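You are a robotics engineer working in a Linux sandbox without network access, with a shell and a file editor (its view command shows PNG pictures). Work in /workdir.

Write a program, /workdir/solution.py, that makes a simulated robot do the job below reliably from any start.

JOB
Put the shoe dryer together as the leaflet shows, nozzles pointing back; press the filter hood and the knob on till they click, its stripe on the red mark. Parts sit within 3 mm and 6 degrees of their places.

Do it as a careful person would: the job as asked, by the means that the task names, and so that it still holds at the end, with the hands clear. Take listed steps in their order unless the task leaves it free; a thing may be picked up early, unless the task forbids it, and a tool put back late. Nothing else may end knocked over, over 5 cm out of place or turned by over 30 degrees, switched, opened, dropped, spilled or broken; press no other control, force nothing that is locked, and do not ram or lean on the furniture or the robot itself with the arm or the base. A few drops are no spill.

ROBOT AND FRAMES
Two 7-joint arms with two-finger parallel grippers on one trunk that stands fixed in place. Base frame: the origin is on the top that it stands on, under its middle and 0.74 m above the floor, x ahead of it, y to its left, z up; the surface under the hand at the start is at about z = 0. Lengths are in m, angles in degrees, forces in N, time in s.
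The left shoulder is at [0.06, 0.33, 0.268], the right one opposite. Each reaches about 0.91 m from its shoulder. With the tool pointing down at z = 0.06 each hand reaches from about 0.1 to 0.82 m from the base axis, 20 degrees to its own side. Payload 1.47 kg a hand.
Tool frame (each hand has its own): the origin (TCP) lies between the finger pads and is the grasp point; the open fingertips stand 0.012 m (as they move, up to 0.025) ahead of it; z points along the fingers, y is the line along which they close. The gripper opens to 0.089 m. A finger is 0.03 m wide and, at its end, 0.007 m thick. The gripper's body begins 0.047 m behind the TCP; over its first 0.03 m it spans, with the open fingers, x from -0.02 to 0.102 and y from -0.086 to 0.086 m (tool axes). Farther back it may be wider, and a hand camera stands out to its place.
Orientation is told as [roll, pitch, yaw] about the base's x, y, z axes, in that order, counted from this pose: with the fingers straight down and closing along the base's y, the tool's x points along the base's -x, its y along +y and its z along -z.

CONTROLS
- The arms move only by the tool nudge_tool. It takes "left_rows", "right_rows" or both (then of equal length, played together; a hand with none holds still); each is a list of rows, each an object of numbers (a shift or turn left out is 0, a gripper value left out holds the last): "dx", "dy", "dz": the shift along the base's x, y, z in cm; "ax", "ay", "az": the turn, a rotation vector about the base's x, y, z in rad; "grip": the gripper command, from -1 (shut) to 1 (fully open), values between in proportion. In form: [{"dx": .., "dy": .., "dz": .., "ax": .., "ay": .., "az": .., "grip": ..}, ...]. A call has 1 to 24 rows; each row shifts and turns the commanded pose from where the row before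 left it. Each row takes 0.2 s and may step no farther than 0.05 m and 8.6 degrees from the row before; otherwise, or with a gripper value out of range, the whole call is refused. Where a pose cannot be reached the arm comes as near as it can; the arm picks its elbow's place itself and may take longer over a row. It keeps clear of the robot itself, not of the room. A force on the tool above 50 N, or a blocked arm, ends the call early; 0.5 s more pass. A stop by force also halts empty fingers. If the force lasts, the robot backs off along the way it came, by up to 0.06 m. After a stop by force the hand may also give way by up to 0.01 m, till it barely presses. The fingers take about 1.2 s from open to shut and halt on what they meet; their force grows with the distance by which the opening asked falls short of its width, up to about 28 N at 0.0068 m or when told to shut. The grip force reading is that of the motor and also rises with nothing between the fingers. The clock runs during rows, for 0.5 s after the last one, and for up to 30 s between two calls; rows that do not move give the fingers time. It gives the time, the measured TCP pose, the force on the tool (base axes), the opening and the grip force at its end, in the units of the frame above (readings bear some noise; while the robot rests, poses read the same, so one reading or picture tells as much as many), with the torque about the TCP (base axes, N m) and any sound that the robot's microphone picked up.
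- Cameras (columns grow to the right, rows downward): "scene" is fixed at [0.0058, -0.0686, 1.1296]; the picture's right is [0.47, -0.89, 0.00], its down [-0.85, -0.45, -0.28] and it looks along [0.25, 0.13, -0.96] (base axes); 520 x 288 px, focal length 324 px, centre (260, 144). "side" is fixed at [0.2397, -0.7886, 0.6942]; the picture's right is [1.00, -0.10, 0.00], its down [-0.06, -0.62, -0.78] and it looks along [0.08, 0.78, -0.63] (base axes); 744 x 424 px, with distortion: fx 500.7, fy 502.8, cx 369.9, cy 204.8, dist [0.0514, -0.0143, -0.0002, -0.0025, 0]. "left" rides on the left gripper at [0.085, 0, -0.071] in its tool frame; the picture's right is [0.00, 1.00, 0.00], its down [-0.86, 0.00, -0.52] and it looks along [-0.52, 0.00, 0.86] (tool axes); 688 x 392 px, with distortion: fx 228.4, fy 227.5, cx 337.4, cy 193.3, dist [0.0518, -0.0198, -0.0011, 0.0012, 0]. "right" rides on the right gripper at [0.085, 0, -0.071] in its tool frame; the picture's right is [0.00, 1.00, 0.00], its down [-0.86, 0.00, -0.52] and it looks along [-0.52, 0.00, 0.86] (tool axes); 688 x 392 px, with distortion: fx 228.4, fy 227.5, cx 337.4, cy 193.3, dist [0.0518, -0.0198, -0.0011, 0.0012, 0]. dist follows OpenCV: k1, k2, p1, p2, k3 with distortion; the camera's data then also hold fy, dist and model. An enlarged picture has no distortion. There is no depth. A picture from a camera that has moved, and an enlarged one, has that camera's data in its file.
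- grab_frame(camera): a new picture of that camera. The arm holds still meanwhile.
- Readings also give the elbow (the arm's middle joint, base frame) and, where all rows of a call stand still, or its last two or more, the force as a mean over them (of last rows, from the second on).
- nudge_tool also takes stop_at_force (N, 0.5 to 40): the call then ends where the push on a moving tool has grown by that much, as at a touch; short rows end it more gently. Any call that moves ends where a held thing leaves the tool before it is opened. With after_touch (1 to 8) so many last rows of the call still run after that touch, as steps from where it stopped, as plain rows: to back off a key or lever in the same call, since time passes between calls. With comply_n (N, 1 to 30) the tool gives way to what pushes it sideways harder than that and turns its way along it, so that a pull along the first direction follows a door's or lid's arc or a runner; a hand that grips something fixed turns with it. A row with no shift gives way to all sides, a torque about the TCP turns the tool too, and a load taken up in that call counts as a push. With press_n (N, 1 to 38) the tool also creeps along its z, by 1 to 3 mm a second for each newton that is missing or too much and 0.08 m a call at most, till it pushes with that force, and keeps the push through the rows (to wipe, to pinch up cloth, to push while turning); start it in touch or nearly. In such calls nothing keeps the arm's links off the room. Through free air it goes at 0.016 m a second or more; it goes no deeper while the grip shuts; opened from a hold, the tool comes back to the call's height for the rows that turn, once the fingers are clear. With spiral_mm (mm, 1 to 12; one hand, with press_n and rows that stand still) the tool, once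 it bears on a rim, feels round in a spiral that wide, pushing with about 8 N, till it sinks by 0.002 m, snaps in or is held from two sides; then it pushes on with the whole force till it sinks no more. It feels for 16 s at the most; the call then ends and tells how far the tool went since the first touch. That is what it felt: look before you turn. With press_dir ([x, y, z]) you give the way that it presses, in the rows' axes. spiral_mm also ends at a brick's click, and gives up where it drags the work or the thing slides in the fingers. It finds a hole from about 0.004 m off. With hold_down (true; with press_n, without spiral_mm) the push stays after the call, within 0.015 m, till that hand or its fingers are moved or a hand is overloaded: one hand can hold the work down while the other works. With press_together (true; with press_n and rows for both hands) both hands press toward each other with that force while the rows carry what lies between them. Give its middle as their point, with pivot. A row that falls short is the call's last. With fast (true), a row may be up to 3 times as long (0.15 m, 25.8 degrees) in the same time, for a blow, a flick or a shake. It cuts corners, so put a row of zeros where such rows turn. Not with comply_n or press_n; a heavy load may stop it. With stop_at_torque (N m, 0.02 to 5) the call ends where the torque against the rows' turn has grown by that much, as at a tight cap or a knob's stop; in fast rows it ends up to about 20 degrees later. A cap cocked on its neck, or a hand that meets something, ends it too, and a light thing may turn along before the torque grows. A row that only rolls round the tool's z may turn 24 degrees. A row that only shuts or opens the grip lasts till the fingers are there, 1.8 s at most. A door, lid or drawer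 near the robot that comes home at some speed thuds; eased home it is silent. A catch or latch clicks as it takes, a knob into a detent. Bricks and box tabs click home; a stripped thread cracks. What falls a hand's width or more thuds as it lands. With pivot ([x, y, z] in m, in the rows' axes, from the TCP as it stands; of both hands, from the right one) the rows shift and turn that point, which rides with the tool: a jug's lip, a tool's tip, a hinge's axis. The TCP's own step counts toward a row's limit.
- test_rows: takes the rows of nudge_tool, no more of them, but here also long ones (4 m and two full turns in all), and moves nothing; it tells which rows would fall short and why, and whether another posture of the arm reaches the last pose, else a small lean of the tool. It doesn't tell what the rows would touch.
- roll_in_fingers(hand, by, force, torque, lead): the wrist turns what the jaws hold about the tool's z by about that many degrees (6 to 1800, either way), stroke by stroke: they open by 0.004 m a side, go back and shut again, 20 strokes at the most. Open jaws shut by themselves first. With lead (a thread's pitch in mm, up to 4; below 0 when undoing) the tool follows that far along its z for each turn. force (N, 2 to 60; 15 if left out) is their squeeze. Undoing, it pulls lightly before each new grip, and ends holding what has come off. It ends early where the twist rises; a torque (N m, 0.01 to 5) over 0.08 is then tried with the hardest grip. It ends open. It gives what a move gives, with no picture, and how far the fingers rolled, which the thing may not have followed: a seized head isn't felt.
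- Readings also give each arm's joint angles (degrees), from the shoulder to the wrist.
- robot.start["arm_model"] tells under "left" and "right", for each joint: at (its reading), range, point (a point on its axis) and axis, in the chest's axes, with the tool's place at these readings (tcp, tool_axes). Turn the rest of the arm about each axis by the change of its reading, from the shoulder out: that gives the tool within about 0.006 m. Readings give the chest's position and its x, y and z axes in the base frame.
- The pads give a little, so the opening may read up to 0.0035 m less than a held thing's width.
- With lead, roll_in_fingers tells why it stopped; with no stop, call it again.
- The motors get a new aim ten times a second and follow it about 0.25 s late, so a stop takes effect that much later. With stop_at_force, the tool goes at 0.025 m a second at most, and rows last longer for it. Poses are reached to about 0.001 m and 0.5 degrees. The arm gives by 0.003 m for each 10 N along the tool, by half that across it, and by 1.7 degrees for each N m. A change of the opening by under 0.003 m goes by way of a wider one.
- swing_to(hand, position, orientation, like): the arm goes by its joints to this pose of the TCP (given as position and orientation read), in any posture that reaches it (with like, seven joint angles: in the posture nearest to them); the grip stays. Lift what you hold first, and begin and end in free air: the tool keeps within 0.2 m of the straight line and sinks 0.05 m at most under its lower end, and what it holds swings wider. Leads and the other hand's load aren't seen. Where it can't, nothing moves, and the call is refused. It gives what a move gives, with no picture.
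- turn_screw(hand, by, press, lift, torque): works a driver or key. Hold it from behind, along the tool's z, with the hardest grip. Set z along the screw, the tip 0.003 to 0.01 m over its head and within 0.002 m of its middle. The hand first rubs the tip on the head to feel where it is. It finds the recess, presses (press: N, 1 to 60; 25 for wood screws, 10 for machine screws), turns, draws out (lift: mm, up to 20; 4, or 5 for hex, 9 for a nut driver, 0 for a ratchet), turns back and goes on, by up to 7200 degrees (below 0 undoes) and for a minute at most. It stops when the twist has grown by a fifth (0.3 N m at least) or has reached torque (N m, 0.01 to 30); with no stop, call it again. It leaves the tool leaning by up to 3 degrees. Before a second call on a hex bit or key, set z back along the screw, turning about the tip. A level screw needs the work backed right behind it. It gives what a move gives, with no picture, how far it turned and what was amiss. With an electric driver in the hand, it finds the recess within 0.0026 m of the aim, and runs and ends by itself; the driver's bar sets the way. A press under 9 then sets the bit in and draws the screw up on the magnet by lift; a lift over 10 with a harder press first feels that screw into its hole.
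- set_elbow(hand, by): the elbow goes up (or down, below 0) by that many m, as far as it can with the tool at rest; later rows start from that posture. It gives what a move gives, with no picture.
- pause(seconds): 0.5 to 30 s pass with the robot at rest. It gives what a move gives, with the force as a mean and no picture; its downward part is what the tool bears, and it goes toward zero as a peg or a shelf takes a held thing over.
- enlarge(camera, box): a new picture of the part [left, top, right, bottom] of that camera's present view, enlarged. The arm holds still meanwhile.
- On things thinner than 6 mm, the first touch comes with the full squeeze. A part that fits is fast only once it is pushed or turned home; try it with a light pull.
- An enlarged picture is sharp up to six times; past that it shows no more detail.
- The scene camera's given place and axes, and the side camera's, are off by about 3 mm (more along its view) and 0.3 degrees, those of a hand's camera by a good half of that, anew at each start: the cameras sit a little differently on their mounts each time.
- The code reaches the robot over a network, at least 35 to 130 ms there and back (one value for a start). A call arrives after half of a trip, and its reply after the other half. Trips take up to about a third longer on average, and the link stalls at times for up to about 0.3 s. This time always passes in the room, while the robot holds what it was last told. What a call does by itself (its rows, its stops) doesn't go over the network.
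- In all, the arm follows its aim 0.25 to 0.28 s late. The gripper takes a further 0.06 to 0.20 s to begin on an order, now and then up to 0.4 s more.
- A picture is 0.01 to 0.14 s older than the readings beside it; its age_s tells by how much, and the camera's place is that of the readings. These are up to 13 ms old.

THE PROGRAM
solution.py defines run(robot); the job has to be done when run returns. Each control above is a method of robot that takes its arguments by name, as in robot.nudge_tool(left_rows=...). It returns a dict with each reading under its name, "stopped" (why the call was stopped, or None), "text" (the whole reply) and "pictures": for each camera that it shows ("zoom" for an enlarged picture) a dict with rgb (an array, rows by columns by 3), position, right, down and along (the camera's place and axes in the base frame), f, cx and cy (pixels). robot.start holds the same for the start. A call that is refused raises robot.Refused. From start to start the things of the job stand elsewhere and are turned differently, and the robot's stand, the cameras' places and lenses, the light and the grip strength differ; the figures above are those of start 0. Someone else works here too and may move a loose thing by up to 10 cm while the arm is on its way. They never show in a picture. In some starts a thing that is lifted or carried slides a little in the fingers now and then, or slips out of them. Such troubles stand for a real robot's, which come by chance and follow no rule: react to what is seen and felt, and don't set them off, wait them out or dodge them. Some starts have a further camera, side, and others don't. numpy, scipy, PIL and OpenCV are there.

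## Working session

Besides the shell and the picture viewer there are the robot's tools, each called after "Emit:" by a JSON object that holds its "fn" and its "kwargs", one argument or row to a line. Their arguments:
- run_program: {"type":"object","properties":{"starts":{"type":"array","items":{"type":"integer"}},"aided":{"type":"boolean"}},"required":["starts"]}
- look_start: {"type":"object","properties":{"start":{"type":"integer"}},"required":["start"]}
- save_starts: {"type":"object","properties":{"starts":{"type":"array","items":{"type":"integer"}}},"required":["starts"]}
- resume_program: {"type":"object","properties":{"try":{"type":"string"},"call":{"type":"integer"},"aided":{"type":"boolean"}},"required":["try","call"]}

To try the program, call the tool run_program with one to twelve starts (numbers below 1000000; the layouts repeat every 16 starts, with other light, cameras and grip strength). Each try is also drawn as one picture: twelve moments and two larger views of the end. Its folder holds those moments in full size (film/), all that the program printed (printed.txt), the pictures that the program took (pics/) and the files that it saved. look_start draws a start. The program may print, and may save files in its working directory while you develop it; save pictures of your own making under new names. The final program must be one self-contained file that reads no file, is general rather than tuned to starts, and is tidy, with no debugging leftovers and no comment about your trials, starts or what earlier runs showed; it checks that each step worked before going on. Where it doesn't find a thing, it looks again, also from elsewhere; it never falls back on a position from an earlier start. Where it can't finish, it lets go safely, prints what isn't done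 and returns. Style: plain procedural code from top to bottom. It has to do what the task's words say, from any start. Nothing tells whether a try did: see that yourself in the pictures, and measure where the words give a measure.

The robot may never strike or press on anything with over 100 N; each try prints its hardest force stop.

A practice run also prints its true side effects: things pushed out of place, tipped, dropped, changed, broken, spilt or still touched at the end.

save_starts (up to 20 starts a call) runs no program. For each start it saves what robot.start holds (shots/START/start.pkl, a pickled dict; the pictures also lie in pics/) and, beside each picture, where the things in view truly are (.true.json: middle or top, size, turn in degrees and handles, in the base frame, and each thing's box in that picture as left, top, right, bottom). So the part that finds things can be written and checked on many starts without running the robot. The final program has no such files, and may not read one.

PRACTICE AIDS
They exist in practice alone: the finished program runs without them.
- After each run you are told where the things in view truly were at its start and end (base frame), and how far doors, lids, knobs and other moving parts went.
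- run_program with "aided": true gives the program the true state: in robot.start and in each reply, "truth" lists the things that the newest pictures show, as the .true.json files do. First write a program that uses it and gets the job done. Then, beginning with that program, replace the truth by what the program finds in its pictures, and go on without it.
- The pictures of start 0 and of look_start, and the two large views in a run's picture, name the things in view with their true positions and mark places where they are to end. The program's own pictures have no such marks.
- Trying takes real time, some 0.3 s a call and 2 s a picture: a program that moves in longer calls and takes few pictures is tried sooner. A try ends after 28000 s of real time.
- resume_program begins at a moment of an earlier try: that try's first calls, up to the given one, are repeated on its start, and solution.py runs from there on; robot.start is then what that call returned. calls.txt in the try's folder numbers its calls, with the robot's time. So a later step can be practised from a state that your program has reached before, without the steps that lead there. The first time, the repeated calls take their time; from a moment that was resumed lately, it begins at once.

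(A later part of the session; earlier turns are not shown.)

```bash
cd /workdir; cat src/e_plan.py
```

```text
# ---------------------------------------------------------------- planning

SLACK, WIDE_SLACK = 8, 16  # how much wider than a part the fingers open
RUN_UP = 40  # how far the hand goes along its fingers to reach a fallen part
POKE = SimpleNamespace(pose=np.eye(4), points=hand_points(0, 0), cost=0)


def but(*left_out):
    return [thing for thing in S.things if not any(thing is other for other in left_out)]


def ground(things, margins=(2, 6, 14)):
    """Height maps of these things, the wall and the robot's stand, widened by each margin, and one for the forearm."""
    heights, stand = height_map(things), height_map(fixtures())
    heights[:, int(S.wall - MAP_CORNER[0]) // 2:] = 2000
    return [widened(np.maximum(heights, stand), margin) for margin in margins] + [np.maximum(widened(heights, 60), S.clutter)]


def depths_in(heights, points):
    """How deep each of these points lies under a height map."""
    column, row = ((points[:, :2] - MAP_CORNER) / 2).round().astype(int).clip(0, MAP_SIZE // 2 - 1).T
    return heights[row, column] - points[:, 2]


def clear_of(boxes, margin, kind, T):
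    """Whether these boxes of the hand keep clear of a part, with the tool at pose T in the part's frame."""
    body = moved(inv(T), kind.points)
    return not any(((body > np.subtract(low, margin)) & (body < np.add(high, margin))).all(1).any() for low, high in boxes)


def grasps(kind):
    """The ways to hold a standing part: the tool's pose in the part's frame, the width, and how poor the hold is."""
    found = []
    for closing, width, y, tips, cost in kind.grips:
        points = hand_points(width + 5, min(width + SLACK, FULL_OPENING))
        for yaw, lean in product((closing, closing + 180), (0, -10, 10, -20, 20, -30, 30, -45, 45)):
            R = pointing_down(yaw, lean)
            height = tips + 10 * np.cos(np.radians(lean)) + 15 * abs(np.sin(np.radians(lean)))
            T = pose((0, y, height) + (10 - tips_ahead(width)) * R[:, 2], R)
            if clear_of(HAND_BOXES, 3, kind, T):
                blind = kind is NOZZLE and R[1, 0] > 0
                found.append(SimpleNamespace(pose=T, width=width, points=points, run_up=0, cost=cost + 1.5 * blind))
                found[-1].lean = lean  #dev
    return found


def roll_of(thing):
    """How far a round part on its side has rolled from where its first waist is level."""
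    lying = thing.kind in (CARTRIDGE, KNOB) and abs(thing.pose[2, 2]) < 0.95
    return np.degrees(np.arctan2(thing.pose[2, 1], thing.pose[2, 0])) if lying else 0


def fallen_grasps(thing):
    """The ways to hold a fallen part, from all around its most level waists. The hand comes along its fingers."""
    kind, found = thing.kind, []
    waists = np.add(kind.waists, (roll_of(thing), 0, 0, 0))
    slopes = abs((thing.pose[:3, :3] @ pointing_down(waists[:, 0]))[:, 2, 1])
    for closing, width, y, z in waists[slopes < slopes.min() + 0.2]:
        points = hand_points(width, min(width + SLACK, FULL_OPENING))
        points = np.r_[points + (0, 0, 2), points - (0, 0, RUN_UP)]
        for yaw, lean, short, aside in product((closing, closing + 180), range(-180, 180, 15), (0, 4, 8, 11, 15), (0, -4, 4, -8, 8)):
            R = pointing_down(yaw, lean)
            T = pose((0, y, z) + R @ (aside, 0, 10 - short - tips_ahead(width)), R)
            if (thing.pose @ T)[2, 2] > -0.4:
                continue
            body = moved(inv(T), kind.points)
            bite = tips_ahead(width) - body[(abs(body[:, 0]) < 12) & (abs(body[:, 1]) > width / 2 - 1), 2].min(initial=99)
            if bite > 6 and clear_of(HAND_BOXES, 3, kind, T) and clear_of(finger_boxes(width + 4, width + SLACK), 0, kind, T):
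                cost = (short / 7) ** 2 + abs(aside) / 4 + max(0, 12 - bite) ** 2 / 4
                found.append(SimpleNamespace(pose=T, width=width, points=points, run_up=RUN_UP, cost=cost))
                found[-1].lean = (int(yaw), lean, short, aside, int(bite))  #dev
    return found


def crowding(points, maps):
    """The cost of how near these points of the hand come to other things."""
    touching, close, near = (depths_in(heights, points).max() > 0 for heights in maps[:3])
    unsure = depths_in(S.clutter, points)
    return np.inf if touching else 4 * close + near + unsure.max().clip(0, 30) + min(100 * (unsure > 0).mean(), 20)


def strain(hand, T, maps):
    """The cost of how hard a pose is for the arm, and of going straight up from there."""
    total = 0
    for at in (T, raised(T, 120)):
        q, cost = postures(hand, at)
        if not len(q):
            return np.inf
        elbow, wrist, _ = arm_at(hand, q[0])
        forearm = np.linspace(wrist, (wrist + elbow) / 2, 4) - (0, 0, 60)
        own, other = (norm((moved(at, (0, 0, -0.6 * WRIST[2])) - shoulder(hand) * (1, side, 1))[:2]) for side in (1, -1))
        total += cost[0] + (max(0, 215 - own) / 18) ** 2 + (max(0, 290 - other) / 25) ** 2
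        total += max(0, depths_in(maps[-1], forearm).max())
    failures = sum(arm == hand and norm(apart(at, T)[0]) < 150 and norm(apart(at, T)[1]) < 8 for arm, at in S.failed)
    return total / 2 + max(0, -T[1, 3] * SIDE[hand] - 100) / 60 + 12 * failures


def effort(hand, grasp, at, maps):
    """The cost of holding a part by this grasp while the part is at this pose."""
    T = at @ grasp.pose
    tilt = np.degrees(np.arccos(np.clip(-T[2, 2], -1, 1)))
    if tilt > 66 or abs(T[2, 1]) > 0.6:
        return np.inf
    cost = grasp.cost / 2 + tilt / 20 + (tilt / 35) ** 2 + 20 * T[2, 1] ** 2 + crowding(moved(T, grasp.points), maps)
    return cost + strain(hand, T, maps) if np.isfinite(cost) else cost


def room_around(thing):
    """A 2 mm map of the distance to the nearest thing other than this one."""
    taken = np.maximum(ground(but(thing), (0,))[0], widened(S.clutter, 20)) > 0
    return 2 * cv2.distanceTransform(np.uint8(~taken), cv2.DIST_L2, 5)


def free_spots(thing, shunned=None):
    """A roomy spot on the table for each hand, and one for both, well away from the robot and a shunned thing."""
    places, room = map_places(2), room_around(thing)
    for spot in [*map(shoulder, SIDE), np.zeros(3)] + ([middle_of(shunned)] if shunned else []):
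        room = np.minimum(room, norm(places - spot[:2], axis=2) - 150)
    scores = [np.minimum(room, 130) - (norm(places - (380, y), axis=2) / 50) ** 2 for y in (-280, 0, 280)]
    return [places.reshape(-1, 2)[score.argmax()] for score in scores]


def best_moves(thing, holds, targets, totals, final):
    """The cheapest moves by a table of costs, with a row for each target and a column for each hold."""
    return [SimpleNamespace(thing=thing, hand=holds[j][0], grasp=holds[j][1], to=targets[i], final=final, cost=totals[i, j])
            for i, j in zip(*np.unravel_index(totals.argsort(None)[:40], totals.shape)) if totals[i, j] < 75]


def moves(thing, spots=()):
    """The moves that take a standing part to its place, or else to one of these spots, where it can be held anew."""
    maps, kind = ground(but(thing)), thing.kind
    holds = [(hand, grasp) for grasp in grasps(kind) for hand in SIDE]
    places = next(places for other, places in open_steps() if other is kind)
    goals = [S.base.pose @ place @ level(0, 0, 0, yaw) for place in places for yaw in range(0, 360, max(kind.symmetry, 90))]
    start, *ends = np.array([[effort(*hold, at, maps) for hold in holds] for at in [thing.pose] + goals])
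    if not spots:
        return best_moves(thing, holds, goals, start + ends, True)
    stops = [level(*spot, 0, yaw) for spot in spots for yaw in range(0, 360, 45)]
    costs = np.array([[effort(*hold, at, maps) for hold in holds] for at in stops])
    return best_moves(thing, holds, stops, start + costs + (costs + np.min(ends, 0)).min(1, keepdims=True) + 8, False)


def righting_moves(thing):
    """The moves that set a fallen part down on a free spot, as nearly upright as the hand can turn it."""
    maps, kind, spots = ground(but(thing)), thing.kind, free_spots(thing)
    holds = [(hand, grasp) for grasp in fallen_grasps(thing) for hand in SIDE]
    start = np.array([effort(*hold, thing.pose, maps) for hold in holds])
    found = []
    for tip, spin in sorted(kind.rests, key=lambda rest: abs(rest[0])):
        if min((move.cost for move in found), default=np.inf) < 20 + S.detour * abs(tip) / 90:
            break
        rest = resting(kind, tip, spin - roll_of(thing))
        turning = [j for j in start.argsort() if start[j] < 40 and (rest @ holds[j][1].pose)[2, 2] < -0.4
                   and abs((rest @ holds[j][1].pose)[2, 1]) < 0.1
                   and moved(rest @ holds[j][1].pose, holds[j][1].points)[:, 2].min() > 0][:24]
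        stops = [level(*spot, 0, yaw) @ rest for spot in spots for yaw in range(0, 360, 30)]
        costs = np.array([[start[j] + effort(*holds[j], at, maps) for j in turning] for at in stops])
        for move in best_moves(thing, [holds[j] for j in turning], stops, costs, False):
            move.cost += S.detour * abs(tip) / 90 + norm((move.to - thing.pose)[:2, 3]) / 100
            found.append(move)
    return found


def clearing_moves(thing, ways):
    """The moves that set aside a standing part which hems this one in. ways gives the moves that take this one."""
    found, everything = [], S.things
    for other in but(thing, S.base):
        if other.place is None and not has_fallen(other) and norm(middle_of(other) - middle_of(thing)) < 200:
            S.things = but(other)
            then = min((move.cost for move in ways(thing)), default=np.inf)
            S.things = everything
            for move in moves(other, free_spots(other, thing)) if then < 45 else ():
                move.cost += then
                found.append(move)
    return found


def pokes(tip, leans):
    """The ways to bring the shut fingertips to a point, each as a hand and its pose."""
    return [(hand, pose(tip + (0, 0, 15 * abs(np.sin(np.radians(lean)))), pointing_down(yaw, lean)) @ level(0, 0, -tips_ahead(0)))
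            for hand, yaw, lean in product(SIDE, range(0, 360, 30), leans)]


def sweeps(thing):
    """The ways to push a part toward open ground, each as cost, hand, the pose behind the part and the shift."""
    maps, with_it, room = ground(but(thing)), ground(S.things), room_around(thing)
    body, middle, found = moved(thing.pose, thing.kind.points[::5]), middle_of(thing), []
    lengths, blocked = np.arange(0, 220, 20), np.maximum(maps[0], S.clutter)
    for R in turn("z", np.arange(0, 360, 15)):
        way = R[:, 0]
        rubbing = np.maximum.accumulate([(depths_in(blocked, body + far * way) > 0).mean() for far in lengths])
        gaps = np.array([depths_in(room, (body + far * way) * (1, 1, 0)).min() for far in lengths])
        ends = [(1.5 * max(0, 70 - gap) + far / 20, far) for far, gap, rubs in zip(lengths, gaps, rubbing)
                if gap > gaps[0] + 10 and rubs < rubbing[0] + 0.03]
        for (cost, far), behind, aside in product(sorted(ends)[:4:3], (22, 44), (0, -16, 16)):
            tip = np.r_[middle[:2], body[:, 2].min() + 7] + R @ (((body - middle) @ way).min() - behind, aside, 0)
            shift = (far + behind - 12) * way
            for hand, T in pokes(tip, (0, -15, 15, -35, 35)):
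                efforts = [effort(hand, POKE, T, with_it)]
                if efforts[0] < 70:
                    efforts += [effort(hand, POKE, pose(share * shift) @ T, maps) for share in (0.25, 0.5, 0.75, 1)]
                if max(efforts) < 70:
                    found.append((cost + max(efforts) + behind / 10 + abs(aside) / 3, hand, T, shift))
    return sorted(found, key=lambda sweep: sweep[0])


def route(hand, T, lowest):
    """The height and the stops of a way to a pose, no higher than it takes to keep the hand and its load clear."""
    ends, load, here = postures(hand, T)[0], load_of(hand), tool(hand)
    points = np.r_[hand_points(opening(hand), opening(hand))[::3], box_points(((-55, -55, -330), (55, 55, -250)), 30)]
    if load:
        points = np.r_[points, moved(load.held, load.kind.points[::5])]
    heights = np.maximum(ground(but(load), (24,))[0], S.clutter).clip(0 if load else 140) + (42 if load else 30)
    routes = []
    for height in range(int(lowest), max(int(lowest), TRAVEL_HEIGHT) + 40, 25) if len(ends) else ():
        first, last = (raised(end, max(0, height - end[2, 3])) for end in (here, T))
        q_first, q_last = nearest_posture(hand, first, joints(hand)), nearest_posture(hand, last, ends[0])
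        if q_first is None or q_last is None:
            continue
        halfway = pose((first[:3, 3] + last[:3, 3]) / 2 - (50, 0, 0), arm_at(hand, (q_first + q_last) / 2)[2][:3, :3])
        q_half = nearest_posture(hand, halfway, (q_first + q_last) / 2)
        for stops in ([(last, q_last)], [(halfway, q_half), (last, q_last)])[:1 if q_half is None else 2]:
            path = [q_first] + [q for _, q in stops]
            way = [arm_at(hand, q)[2] for a, b in zip(path, path[1:])
                   for q in np.linspace(a, b, int(abs(b - a).max() / 4) + 3)[1:-1]]
            depths = [depths_in(heights, moved(at, points)).max() for at in way]
            sag = max(0, min(first[2, 3], last[2, 3]) - 45 - min(at[2, 3] for at in way))  # swing_to refuses more
            routes.append((np.clip(depths, 0, 100).sum() + 3 * sag + height / 50 + 2 * len(stops), height, stops))
        if routes[-1][0] < height / 50 + 4.1:
            break
    for cost, height, stops in sorted(routes, key=lambda way: way[0])[:1]: log('  travel', hand, 'h', height, 'stops', len(stops), 'hit %.0f' % (cost - height / 50 - 2 * len(stops)), stops[-1][1].round())  #dev
    return min(routes, key=lambda way: way[0], default=(0, 0, []))[1:]


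def travel(hand, T):
    """Go up, over and down to a pose; where the arm finds no way, try a higher one. Tells whether it got there."""
    lowest = min(tool(hand)[2, 3], T[2, 3])
    for _ in range(3):
        height, stops = route(hand, T, lowest)
        if stops and rise(hand, height) and all(swing(hand, at, q) for at, q in stops):
            arrived = stops[-1][0][2, 3] < T[2, 3] + 1 or glide(hand, T, touch=8)
            return arrived and norm(apart(tool(hand), T)[0]) < 8
        lowest = min(max(height, lowest) + 120, TRAVEL_HEIGHT)
    return False


def load_of(hand):
    return next((thing for thing in S.things if thing.hand == hand), None)


def park(hand):
    if norm(apart(tool(hand), parking(hand))[0]) > 10 and not travel(hand, parking(hand)):
        rise(hand, TRAVEL_HEIGHT)
        swing(hand, parking(hand))


def other_hand(hand):
    return "left" if hand == "right" else "right"
```

```bash
cd /workdir; cat src/f_job.py
```

```text
# ---------------------------------------------------------------- the survey

PARTS = [(NOZZLE, 4), (LONG_TUBE, 2), (SHORT_TUBE, 2), (HOOD, 1), (FILTER, 1), (CARTRIDGE, 1), (KNOB, 1)]


def wide_shots(views):
    """Pictures from camera places (x, y, z, yaw, pitch) that are given for the left hand and mirrored for the right."""
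    shots = []
    for hand in SIDE:
        set_opening(hand, FULL_OPENING)
        for x, y, z, yaw, pitch in views:
            R = pointing_down(yaw * SIDE[hand], pitch)
            if travel(hand, pose((x, y * SIDE[hand], z) - R @ S.mount[hand][:3, 3], R)):
                shots.append(sort_colours(take_shot(hand), True))
        park(hand)
    return shots


def close_shots(spot, radius):
    """A wide and an enlarged picture of a spot from each of three sides."""
    maps, points = ground(S.things, (20, 30, 50)), hand_points(FULL_OPENING, FULL_OPENING)
    near = spot + box_points((np.full(3, -20), np.full(3, 20)), 25)
    wide, enlarged = [], []
    for side in (180, 60, 300):
        views = []
        for hand, yaw, pitch, distance in product(SIDE, (-40, 0, 40), (-12, 5, 20), (260, 340, 420)):
            view = SimpleNamespace(hand=hand, tool=viewpoint(hand, spot, distance, side + yaw, pitch))
            blocked = np.any([hidden(thing.kind.pieces, thing.pose, view, near, 0) for thing in S.things + fixtures()], 0)
            views.append((crowding(moved(view.tool, points), maps) + strain(hand, view.tool, maps) + 15 * blocked.mean()
                          + distance / 40 + abs(yaw) / 30 + pitch / 15, view))
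        cost, view = min(views, key=lambda item: item[0])
        log('  view', view.hand, cost)  #dev
        if cost < 30:
            park(other_hand(view.hand))
            set_opening(view.hand, FULL_OPENING)
            if travel(view.hand, view.tool):
                wide.append(sort_colours(take_shot(view.hand), False))
                enlarged.append(take_shot(view.hand, spot + radius * np.r_[np.eye(3), -np.eye(3)]))
    return wide, enlarged


def middle_of(thing):
    return moved(thing.pose, thing.kind.middle)


def best_shots(shots, kind, T):
    return sorted(shots, key=lambda shot: -seen_edges(shot, kind, T, S.things).count / norm(eye(shot)[:3, 3] - T[:3, 3]) ** 2)[:4]


def loose(kind, T):
    return SimpleNamespace(kind=kind, pose=T, place=None, hand=None, clicked=False)


def open_cells(things):
    """The cells of a 4 mm map that lie on the table and aren't taken by these things."""
    return (ground(things, (2,))[0][::2, ::2] == 0) & (map_places(4)[..., 0] > NEAR_EDGE)


def search(shots, kind, count, poses, riders=()):
    """Add up to so many things of a kind that stand near these poses. riders are parts that are set into it."""
    found = []
    for T in poses:
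        best = best_shots(shots, kind, T)
        T = fit_standing(best, kind, T, S.things, 12)
        others = S.things + [loose(rider.kind, T @ rider.place) for rider in riders]
        found.append((likeness(best, kind, T, others)[0], loose(kind, T)))
    taken = []  #dev
    for score, thing in sorted(found, key=lambda item: -item[0]):
        if all(norm(middle_of(thing) - middle_of(other)) > 25 for other in S.things):
            taken.append(round(float(score), 2))  #dev
            if count and score > (0.22 if kind is BASE else 0.38):
                S.things.append(thing)
                count -= 1
                taken.append(dev_error(thing))  #dev
    log('search', kind.name, taken[:11])  #dev


def fallen_poses(wide, sharp, kind, count, floors):
    """Poses in which a part may lie, any way up, with their scores. floors are heights, each with its map cells."""
    found = []
    for (tip, spin), (floor, cells) in product(kind.rests, floors):
        if spin < kind.symmetry and cells.any():
            for T in guesses(wide, kind, raised(resting(kind, tip, spin), floor), count, cells):
                middle, shots = pose(moved(T, kind.middle)), best_shots(sharp, kind, T)
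                for at in (T, middle @ level(0, 0, 0, 180) @ inv(middle) @ T):
                    at = fit(shots, kind, at, S.things, (12, 6), (30, 30, 3, 2, 2, 30), middle)
                    at = fit(shots, kind, at, S.things, (10, 5, 3), LYING, middle)
                    found.append((likeness(shots, kind, at, S.things)[0] - 0.04 * (tip == 180), at))
    return sorted(found, key=lambda item: -item[0])


def inspect(kind, T):
    """Look from close by at where a part may be. If it is there, any way up, add it and tell so."""
    DEV.tag = 'inspect ' + kind.name  #dev
    spot, floor = moved(T, kind.middle), moved(T, kind.corners)[:, 2].min()
    wide, sharp = close_shots(spot, norm(np.ptp(kind.corners, axis=0)) / 2 + 25)
    if not wide:
        return False
    near = norm(map_places(4) - spot[:2], axis=2) < 60
    T = fit(sharp, kind, T, S.things, (10, 5, 3), LYING, pose(spot))
    poses = fallen_poses(wide, sharp, kind, 2, [(0, near)] + [(floor, near)] * int(floor > 10))
    score, T = max(poses + [(likeness(sharp, kind, T, S.things)[0] - 0.04, T)], key=lambda item: item[0])
    log('inspect', kind.name, spot, len(wide), score, [(round(float(s), 2), int(np.degrees(np.arccos(T[2, 2].clip(-1, 1))))) for s, T in poses[:5]])  #dev
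    if score < 0.45:
        return False
    thing = loose(kind, fit(sharp, kind, T, S.things, (3, 2, 1.5), LYING))
    (x, y, z), yaw = thing.pose[:3, 3], np.degrees(np.arctan2(thing.pose[1, 0], thing.pose[0, 0]))
    if thing.pose[2, 2] > 0.98 and z < 5:
        thing.pose = fit_standing(sharp, kind, level(x, y, 0, yaw), S.things, 6)
    for place in [place for other, places in STEPS if other is kind and kind not in CLICKING for place in places]:
        if in_place(kind, thing.pose, S.base.pose @ place):
            thing.place = place
    S.things.append(thing)
    log('  found', show(thing.pose), dev_error(thing))  #dev
    return True


def in_place(kind, T, goal, gap=2.5):
    shift = (T - goal)[:3, 3]
    yaw = np.degrees(np.arctan2(*(inv(goal) @ T)[1::-1, 0]))
    twisted = kind is not CARTRIDGE and abs((yaw + kind.symmetry / 2) % kind.symmetry - kind.symmetry / 2) > 5
    return norm(shift[:2]) < 3.5 and -2.5 < shift[2] < gap and T[2, 2] > 0.996 and not twisted


def seek(shots, kind, count, hints):
    """Inspect the likeliest spots on the table and on the base until so many parts of a kind have turned up."""
    deck, cells, spots = height_map([S.base])[::2, ::2] > 0, open_cells(but(S.base)), []
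    poses = fallen_poses(shots, shots, kind, count + 4, [(0, cells & ~deck), (DECK + 10, cells & deck)])
    for T in hints + [T for score, T in poses if score > 0.2]:
        spot = moved(T, kind.middle)
        if count and len(spots) < 4 and all(norm(spot - other) > 45 for other in spots):
            spots.append(spot)
            count -= inspect(kind, T)


def has_fallen(thing):
    return thing.place is None and (thing.pose[2, 2] < 0.999 or thing.pose[2, 3] > 1)


def missing():
    counts = [(kind, count - sum(thing.kind is kind for thing in S.things)) for kind, count in PARTS]
    return [(kind, count) for kind, count in counts if count]


def survey():
    """Find the base, the loose parts and the room that other things take.

    At first all parts stand upright. Later, one that has left its spot may lie any way up and is inspected.
    """
    DEV.tag = 'survey'  #dev
    shots = wide_shots([(330, 440, 550, 180, 28), (280, 450, 540, 90, 20), (360, 150, 550, 180, 28), (150, 80, 500, 240, 25)])
    need(shots, "the hands can't get over the table")
    S.wall = far_edge(shots)
    shots += wide_shots([(S.wall - 170, 380, 500, 180, 10), (S.wall - 170, 80, 500, 180, 10)])
    known, S.things = S.things, []
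    placed = [thing for thing in known if thing.place is not None]
    search(shots, BASE, 1, [thing.pose for thing in known[:1]] + guesses(shots, BASE, np.eye(4), 3, open_cells([])), placed)
    if not S.things:
        S.things = known
        raise Trouble("the base is not to be seen")
    S.base = S.things[0]
    S.things += placed
    move_base(S.base.pose)
    lower_views = [(220, 560, 430, 120, 10), (430, 480, 430, 220, 10), (S.wall - 220, 230, 450, 140, 0), (260, 170, 430, 150, 10)]
    for views in ([], lower_views):
        if views and missing():
            log('MISSING', [(k.name, c) for k, c in missing()])  #dev
            shots += wide_shots(views)
        for kind, count in missing():
            poses = [thing.pose for thing in known if thing.kind is kind and thing.place is None and not has_fallen(thing)]
            search(shots, kind, count, poses if known else guesses(shots, kind, np.eye(4), count + 10, open_cells(S.things)))
        S.clutter = clutter_map(shots, S.things)
        for kind, count in missing() if known or views else []:
            seek(shots, kind, count, [thing.pose for thing in known if thing.kind is kind and has_fallen(thing)])
            S.clutter = clutter_map(shots, S.things)
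    log('wall', S.wall, 'found', len(S.things))  #dev
    return shots


def move_base(T):
    S.base.pose = T
    for thing in S.things:
        if thing.place is not None:
            thing.pose = T @ thing.place


def calibrate(hand, survey_shots):
    """Look at the base from several sides to learn where it is and how this hand's camera sits."""
    DEV.tag = 'calibrate'  #dev
    shots = [shot for shot in survey_shots if shot.hand == hand]
    for yaw, pitch, distance in ((180, 25, 360), (100, 0, 320), (260, 0, 320), (180, -10, 300)):
        T = viewpoint(hand, middle_of(S.base), distance, yaw, pitch)
        if strain(hand, T, ground(S.things)) < 6 and travel(hand, T):
            shots.append(take_shot(hand, surroundings(S.base.pose, BASE, 5)))
    park(hand)
    move_base(fit(shots, BASE, S.base.pose, but(S.base), (8, 4, 2.5, 1.5, 1.5), calibrate=True))
    log('calibrated', hand, len(shots), show(inv(DEV.mount[hand]) @ S.mount[hand]).tolist(), dev_error(S.base), [round(float(likeness([s], BASE, S.base.pose, but(S.base))[0]), 2) for s in shots])  #dev


# ---------------------------------------------------------------- handling one part

def top_of(thing):
    return moved(thing.pose, thing.kind.corners)[:, 2].max()


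def go_to(hand, T):
    arrived = travel(hand, T)
    if load := load_of(hand):
        still_held(load)
    if not arrived and norm(apart(tool(hand), T)[0][:2]) > 20:  # the arm found no way from where it was
        park(hand)
        arrived = travel(hand, T)
    if not arrived:
        S.failed.append((hand, T))
        raise Trouble(f"the {hand} hand didn't get to where it should")


def still_held(thing):
    thing.pose = tool(thing.hand) @ thing.held
    if opening(thing.hand) < 8:
        S.things = but(thing)
        raise Trouble(f"the {thing.kind.name} slipped from the fingers")


def pick(move):
    """Look at a part from close by and take it. Tells whether it lay as planned; if not, it's left there."""
    thing, hand, grasp, kind = move.thing, move.hand, move.grasp, move.thing.kind
    DEV.tag = 'pick ' + kind.name  #dev
    maps, planned, back = ground(but(thing)), thing.pose @ grasp.pose, level(0, 0, -grasp.run_up)
    wide = min(grasp.width + WIDE_SLACK, FULL_OPENING)
    roomy = crowding(moved(planned, hand_points(grasp.width + 5, wide)), maps) < crowding(moved(planned, grasp.points), maps) + 2
    above = max(top_of(thing) + 45 - (planned @ back)[2, 3], 20)
    set_opening(hand, wide if roomy else grasp.width + SLACK)
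    go_to(hand, raised(planned @ back, above))
    shots = [take_shot(hand, surroundings(thing.pose, kind, 25))]
    if has_fallen(thing):
        seen = fit(shots, kind, thing.pose, but(thing), (4, 2, 1.5), (1, 1, 0, 0, 0, 1))
    else:
        seen = fit_standing(shots, kind, thing.pose, but(thing), 8)
    log('look', show(seen @ inv(thing.pose))[5], (seen - thing.pose)[:2, 3], *likeness(shots, kind, seen, but(thing)), 'roomy', roomy, dev_error(thing, seen))  #dev
    if likeness(shots, kind, seen, but(thing))[0] < 0.3:
        S.failed.append((hand, planned))
        raise Trouble(f"the {kind.name} is not where it was seen")
    thing.pose, T = seen, seen @ grasp.pose
    if norm(apart(planned, T)[0]) > 12 or norm(apart(planned, T)[1]) > 20:
        return False
    way = [T @ back] * (grasp.run_up > 0) + [T @ level(0, 0, -8) if grasp.run_up else raised(T, 8), T]
    if not (glide(hand, raised(T @ back, above - 15)) and all(glide(hand, at, touch=6) for at in way)
            and norm(apart(tool(hand), T)[0]) < 3):
        log('blocked', *apart(T, tool(hand)))  #dev
        S.failed.append((hand, T))
        glide(hand, T @ back)
        raise Trouble(f"the way to the {kind.name} is blocked")
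    set_opening(hand, 0)
    shots = [take_shot(hand, surroundings(thing.pose, kind, 10))]
    thing.pose = fit(shots, kind, thing.pose, but(thing), (3, 1.5, 1), (1, 1, 0, 0, 0, 1))
    log('closed', opening(hand), S.readings[hand + '_grip_force'], show(inv(seen) @ thing.pose), likeness(shots, kind, thing.pose, but(thing))[0], dev_error(thing))  #dev
    thing.hand, thing.grasp, thing.held = hand, grasp, inv(tool(hand)) @ thing.pose
    if abs(opening(hand) - grasp.width) > 5:
        let_go(thing)
        S.things = but(thing)
        S.failed.append((hand, T))
        raise Trouble(f"the fingers missed the {kind.name}")
    glide(hand, raised(tool(hand), 25))
    still_held(thing)
    return True


def between_pads(hand):
    """A frame in the middle of the grip whose y is the closing direction and whose z points down."""
    T = tool(hand)
    across = unit(np.cross(T[:3, 1], (0, 0, -1)))
    return pose(moved(T, (0, 0, 12)), np.c_[across, T[:3, 1], np.cross(across, T[:3, 1])])


def measure_held(thing):
    """See how a part sits in the fingers: it may have slid or tipped between the pads."""
    hand, kind = thing.hand, thing.kind
    still_held(thing)
    shots, others, pads = [take_shot(hand, surroundings(thing.pose, kind, 14))], but(thing), between_pads(hand)
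    options = [(likeness(shots, kind, thing.pose, others)[0], thing.pose)]
    drops = np.arange(0, max(top_of(thing) - pads[2, 3] + 14, 10), 4)
    caution = 1.8 if thing.grasp.run_up else 1  # a part held any way up shows fewer edges that tell
    for tips, freedom, doubt in (((0,), (0.4, 0, 4, 0, 0.6, 0), 0.05), ((0, -9, 9, -18, 18), (2, 0.3, 3, 0, 5, 1), 0.11)):
        for drop, tip in product(drops, tips):
            T = pads @ twist((0, 0, drop, 0, tip, 0)) @ inv(pads) @ thing.pose
            T = fit(shots, kind, T, others, (5, 2.5, 1.5, 1), freedom, pads)
            oddness = caution * doubt + (drop + abs(tip)) / 500 + max(0, (T - thing.pose)[2, 3]) / 80
            options.append((likeness(shots, kind, T, others)[0] - oddness, T))
    old = thing.pose  #dev
    thing.pose = max(options, key=lambda option: option[0])[1]
    thing.held = inv(tool(hand)) @ thing.pose
    log('held', options[0][0], max(o[0] for o in options[1:1 + len(drops)]), max(o[0] for o in options[1 + len(drops):]), 'SLID' if old is not thing.pose else '', show(inv(pads) @ thing.pose @ inv(old) @ pads) if old is not thing.pose else '', opening(hand), dev_error(thing))  #dev


def gap_above(thing, goal):
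    still_held(thing)
    return thing.pose[2, 3] - goal[2, 3]


def lower(thing, goal, entry):
    """Let a held part down into its place until it bears. Tells how far above the place that is."""
    hand, T = thing.hand, goal @ inv(thing.held)
    if glide(hand, raised(T, entry + 12), touch=6) and glide(hand, raised(T, entry + 4), touch=6):
        if glide(hand, raised(T, max(entry - 5, 2)), 2, touch=6):
            glide(hand, raised(T, -6), 2, touch=5)
    log('  lowered', *dev_state(hand, T))  #dev
    return gap_above(thing, goal)


def let_go(thing):
    hand, thing.hand = thing.hand, None
    set_opening(hand, min(max(opening(hand), thing.grasp.width) + SLACK, FULL_OPENING))
    log('  open', S.readings[hand + '_contact_force'])  #dev
    if thing.grasp.run_up:
        glide(hand, tool(hand) @ level(0, 0, -thing.grasp.run_up), 10)
    need(rise(hand, top_of(thing) + 50), "the hand can't get clear")


def set_down(thing, to):
    """Put a held part on the table. One that had fallen is inspected again, as it may settle or topple."""
    DEV.tag = 'set down ' + thing.kind.name  #dev
    go_to(thing.hand, raised(to @ inv(thing.held), 40))
    measure_held(thing)
    lower(thing, to, 0)
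    let_go(thing)
    thing.pose = to
    if thing.grasp.run_up:
        S.things = but(thing)
        need(inspect(thing.kind, to), f"the {thing.kind.name} didn't stay where it was put")


def find_base(hand, around):
    shots = [take_shot(hand), take_shot(hand, around)]
    seen = fit(shots, BASE, S.base.pose, but(S.base), (5, 2.5, 1.5, 1))
    log('base', show(inv(S.base.pose) @ seen)[[0, 1, 5]], *likeness(shots, BASE, seen, but(S.base)), dev_error(S.base, seen))  #dev
    score, count = likeness(shots, BASE, seen, but(S.base))
    if count > 150:
        parts = [likeness(shots, thing.kind, thing.pose, but(thing))[0] for thing in S.things if thing.place is not None]
        need(score > 0.2 or max(parts, default=0) > 0.5, "the base is not where it was")
    if count > 150 and score > 0.2:
        move_base(seen)
    return shots


def seat_for(thing, place, shots):
    """Where a part has to go. A nozzle follows its tube, which has some play in its socket."""
    goal = S.base.pose @ place
    if thing.kind is NOZZLE:
        tube = min(but(thing, S.base), key=lambda other: norm((other.pose[:3, 3] - goal[:3, 3])[:2]))
        seen = fit(shots, tube.kind, tube.pose, but(tube), (4, 2, 1.5, 1), (1.5, 1.5, 0, 0, 0, 3))
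        log('tube', show(inv(tube.pose) @ seen)[[0, 1, 5]], *likeness(shots, tube.kind, seen, but(tube)))  #dev
        goal = seen @ inv(tube.pose) @ goal
    return goal


def insert(thing, place):
    """Carry a held part to its place on the base, set it in and let go."""
    hand, kind = thing.hand, thing.kind
    DEV.tag = 'insert ' + kind.name  #dev
    go_to(hand, raised(S.base.pose @ place @ inv(thing.held), kind.entry + 35))
    for attempt in range(4):
        measure_held(thing)
        goal = seat_for(thing, place, find_base(hand, surroundings(S.base.pose @ place, kind, 25)))
        S.clicked = False
        gap = lower(thing, goal, kind.entry)
        if gap > 2.5 and kind.entry + 3 > gap and not S.clicked:
            glide(hand, raised(goal @ inv(thing.held), -6), 1, touch=12)
            gap = gap_above(thing, goal)
            log('  pushed', *dev_state(hand, goal @ inv(thing.held)))  #dev
        if attempt and abs(gap - kind.entry) < 4:
            command("nudge_tool", **{hand + "_rows": [{"dz": 0}] * 8}, press_n=10, press_dir=[0, 0, -1], spiral_mm=4)
            log('  spiral', *dev_state(hand, goal @ inv(thing.held)))  #dev
        if kind in CLICKING and not S.clicked and gap < 6:
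            glide(hand, raised(goal @ inv(thing.held), -4), 1, touch=10)
            log('  clicked', S.clicked, *dev_state(hand, goal @ inv(thing.held)))  #dev
        measure_held(thing)
        log('  seat', *apart(goal, thing.pose), S.clicked)  #dev
        if S.clicked or in_place(kind, thing.pose, goal, kind.entry / 2):  # that far in, it settles when let go
            thing.place, thing.pose = place, goal
            let_go(thing)
            thing.clicked = S.clicked
            return
        need(glide(hand, raised(tool(hand), kind.entry + 25 - gap_above(thing, goal))), f"the {kind.name} is stuck")
    S.failed.append((hand, goal @ inv(thing.held)))
    raise Trouble(f"the {kind.name} doesn't go into its place")


def press_home(thing):
    """Press on a part's top with shut fingers until it clicks. Gives the hand that did so."""
    DEV.tag = 'press ' + thing.kind.name  #dev
    maps, options = ground(but(thing)), pokes(np.r_[middle_of(thing)[:2], top_of(thing)], (0,))
    costs = np.array([effort(hand, POKE, T, maps) for hand, T in options])
    for hand, T in (options[index] for index in costs.argsort() if costs[index] < 60):
        park(other_hand(hand))
        if in_reach(hand, T):
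            break
    else:
        raise Trouble(f"there is no way to the top of the {thing.kind.name}")
    set_opening(hand, 0)
    go_to(hand, raised(T, 30))
    S.clicked = False
    for force in (20, 36):
        if not S.clicked and glide(hand, raised(T, 10), touch=6):
            glide(hand, raised(T, -16), 1.5, touch=force)
            log('  top press', force, S.clicked, *dev_state(hand, T))  #dev
    rise(hand, T[2, 3] + 40)
    thing.clicked = S.clicked
    set_opening(hand, FULL_OPENING)
    return hand


def push_free(thing):
    """Push a part that the fingers can't get around toward open ground, and inspect it there."""
    DEV.tag = 'push ' + thing.kind.name  #dev
    for cost, hand, T, shift in sweeps(thing):
        park(other_hand(hand))
        if in_reach(hand, T) and in_reach(hand, pose(shift) @ T):
            break
    else:
        raise Trouble(f"there is no way to the {thing.kind.name}")
    log('  sweep', cost, hand, shift, show(T))  #dev
    set_opening(hand, 0)
    go_to(hand, raised(T, top_of(thing) + 50 - T[2, 3]))
    S.failed.append((hand, T))  # should the part stay, another way is tried next
    if glide(hand, T, touch=5):
        glide(hand, pose(shift) @ T, 5, touch=6)
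        glide(hand, pose(-5 * unit(shift)) @ tool(hand))
    rise(hand, top_of(thing) + 50)
    S.things = but(thing)
    gone = 0.8 * apart(T, tool(hand))[0] * (1, 1, 0)
    need(inspect(thing.kind, pose(gone) @ thing.pose), f"the {thing.kind.name} didn't follow the fingers")


def check(thing, shots):
    """Make sure by eye that a part sits in its place."""
    DEV.tag = 'check ' + thing.kind.name  #dev
    seen = fit(shots, thing.kind, thing.pose, but(thing), (5, 2.5, 1.5, 1), (3, 3, 1.5, 1.5, 1.5, 6))
    score = likeness(shots, thing.kind, seen, but(thing))[0]
    log('check', show(inv(thing.pose) @ seen), score, thing.kind.name, likeness(shots, thing.kind, seen, but(thing))[1], dev_error(thing))  #dev
    if not thing.clicked and (score < 0.2 or not in_place(thing.kind, seen, thing.pose)):
        thing.place = None
        raise Trouble(f"the {thing.kind.name} doesn't sit in its place")


# ---------------------------------------------------------------- the job

CLICKING = (HOOD, KNOB)
INNER, OUTER = SOCKETS[1:3], SOCKETS[::3]
STEPS = [(FILTER, [level(*TRAY, DECK)]), (HOOD, [level(*TRAY, DECK)]), (CARTRIDGE, [level(*WELL, DECK)]),
         (KNOB, [level(*DIAL, DECK)]), (LONG_TUBE, [level(*at, DECK) for at in INNER]),
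         (SHORT_TUBE, [level(*at, DECK) for at in OUTER]),
         (NOZZLE, [level(*at, DECK + SHORT_TUBE.shoulder) for at in OUTER]),
         (NOZZLE, [level(*at, DECK + LONG_TUBE.shoulder) for at in INNER])]


def open_steps():
    """The leaflet's steps that are still to do, each with its empty places."""
    steps = [(kind, [place for place in places if not any(
        thing.kind is kind and thing.place is not None and norm(apart(thing.place, place)[0]) < 1 for thing in S.things)])
        for kind, places in STEPS]
    return [(kind, places) for kind, places in steps if places]


def awkwardness(kind, T):
    """How hard it would be to take a part from this pose once the dryer has grown up to that kind of part."""
    last = max(index for index, (other, _) in enumerate(STEPS) if other is kind)
    maps = ground([S.base] + [loose(other, S.base.pose @ place) for other, places in STEPS[:last + 1] for place in places])
    return min(effort(hand, grasp, T, maps) for grasp in grasps(kind) for hand in SIDE)


def first_in_reach(options):
    """The first of these moves that the robot says it can make."""
    verdicts = {}
    for move in options:
        ends = {(move.hand, id(move.grasp), id(at)): at @ move.grasp.pose for at in (move.thing.pose, move.to)}
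        for key, T in ends.items():
            if key not in verdicts and all(verdicts.get(other, True) for other in ends):
                park(other_hand(move.hand))
                verdicts[key] = in_reach(move.hand, T)
                if not verdicts[key]: log('  out of reach', move.hand, move.cost, move.grasp.lean, T[:3, 3])  #dev
        if all(verdicts.get(key) for key in ends):
            return move
    return None


def cheapest(options, limit=np.inf):
    return first_in_reach(sorted((move for move in options if move.cost < limit), key=lambda move: move.cost))


def choose_move(kind):
    """The next move toward setting in a kind of part, or None. The most awkward part with an easy way goes first."""
    things = [thing for thing in but(S.base) if thing.place is None]
    ranks = sorted(((awkwardness(thing.kind, thing.pose), thing) for thing in things), key=lambda item: -item[0])
    for thing in [thing for rank, thing in ranks if rank > 25]:  # the growing dryer would hem it in
        log('  hemmed in', thing.kind.name, thing.pose[:2, 3])  #dev
        aside = (move for move in moves(thing, free_spots(thing)) if awkwardness(thing.kind, move.to) < 15)
        if move := thing.kind is kind and cheapest(moves(thing), 30) or first_in_reach(aside):
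            return move
    things = [thing for _, thing in ranks if thing.kind is kind]
    options = [move for thing in things for move in moves(thing)]
    if move := first_in_reach([move for move in options if move.cost < 14]):
        return move
    for thing in things:
        options += moves(thing, free_spots(thing)) + clearing_moves(thing, moves)
    return cheapest(options)


def carry_out(move):
    thing = move.thing
    log('====', thing.kind.name, move.hand, 'cost', move.cost, 'lean', move.grasp.lean, 'width', move.grasp.width, 'final', move.final, thing.pose[:2, 3], '' if move.final else show(move.to))  #dev
    if not pick(move):
        return
    if not move.final:
        return set_down(thing, move.to)
    dev_slip(thing)  #dev
    insert(thing, inv(S.base.pose) @ move.to)
    hand = press_home(thing) if thing.kind in CLICKING and not thing.clicked else move.hand
    check(thing, find_base(hand, surroundings(thing.pose, thing.kind, 25))[1:])


def stand_up(thing):
    """Bring a part that has fallen or is hemmed in a step nearer to standing on a free spot."""
    options = righting_moves(thing)
    if move := cheapest(options, 40) or cheapest(options + clearing_moves(thing, righting_moves), 55 + S.detour):
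        S.detour = 35 if move.to[2, 2] > 0.99 else S.detour + 10
        carry_out(move)
    else:
        log('NO WAY to right', thing.kind.name, show(thing.pose))  #dev
        push_free(thing)


def advance(kind):
    """Bring a part of this kind a step nearer to its place."""
    thing = next((thing for thing in S.things if thing.kind is kind and thing.place is None), None)
    need(thing, f"no loose {kind.name} is to be seen")
    if move := choose_move(kind):
        carry_out(move)
    else:
        stand_up(thing)


def clear_hands():
    """Put what the hands hold on a free spot, and take them out of the way."""
    for hand in SIDE:
        if thing := load_of(hand):
            still_held(thing)
            park(other_hand(hand))
            grasp = SimpleNamespace(pose=inv(thing.held), points=thing.grasp.points, cost=0)
            maps = ground(but(thing))
            spots = [level(*spot, 0, yaw) @ resting(thing.kind, *rest) for spot in free_spots(thing)
                     for yaw in range(0, 360, 30) for rest in thing.kind.rests]
            set_down(thing, min(spots, key=lambda at: effort(hand, grasp, at, maps) + 30 * (at[2, 2] < 0.99)))
    for hand in SIDE:
        rise(hand, 300)
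        park(hand)


def let_down():
    """Where the hands find no way to a free spot, let what they hold straight down until it bears."""
    for thing in filter(None, map(load_of, SIDE)):
        glide(thing.hand, raised(tool(thing.hand), -tool(thing.hand)[2, 3]), touch=5)
        let_go(thing)
    clear_hands()


def assemble():
    """Take a fresh look at the table, do the steps that are left, and look the whole dryer over."""
    clear_hands()
    shots = survey()
    while S.uncalibrated:
        calibrate(S.uncalibrated.pop(0), shots)
    for _ in range(30):
        if fallen := next(filter(has_fallen, S.things), None):
            stand_up(fallen)
        elif open_steps():
            advance(open_steps()[0][0])
    need(not open_steps(), "the parts don't get to their places")
    DEV.tag = 'last look'  #dev
    shots = close_shots(moved(S.base.pose, (0, 20, 130)), 190)[1]
    move_base(fit(shots, BASE, S.base.pose, but(S.base), (5, 2.5, 1.5, 1)))
    for thing in but(S.base):
        if likeness(shots, thing.kind, thing.pose, but(thing))[1] > 150:
            check(thing, shots)


def works(action):
    try:
        action()
    except (Trouble, S.robot.Refused) as trouble:
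        print("Trouble:", trouble)
        log('TROUBLE', trouble)  #dev
        return False
    return True


def run(robot):
    S.robot, S.readings = robot, robot.start
    S.mount = {hand: inv(tool(hand)) @ camera_pose(robot.start["pictures"][hand]) for hand in SIDE}
    DEV.mount = dict(S.mount)  #dev
    S.things, S.failed, S.tint, S.clicked, S.uncalibrated = [], [], {}, False, list(SIDE)
    S.detour = 35  # the cost of laying a fallen part down again, which grows each time
    S.wall, S.clutter = 560, np.full(map_shape(2), TALLEST, np.float32)
    for hand in SIDE:
        rise(hand, TRAVEL_HEIGHT)
    for hand in list(SIDE) + ["left"]:
        if norm(apart(tool(hand), parking(hand))[0]) > 10:
            swing(hand, parking(hand))
    dev_preload()  #dev
    setbacks = []  # how many parts sat in their places at each setback
    while not works(assemble):
        setbacks.append(sum(thing.place is not None for thing in S.things))
        if setbacks.count(setbacks[-1]) > 6:
            break
    if not any(works(clear_hands) for _ in range(3)):
        works(let_down)
    for kind, places in open_steps():
        print(f"Not done: {len(places)} x {kind.name}")
```

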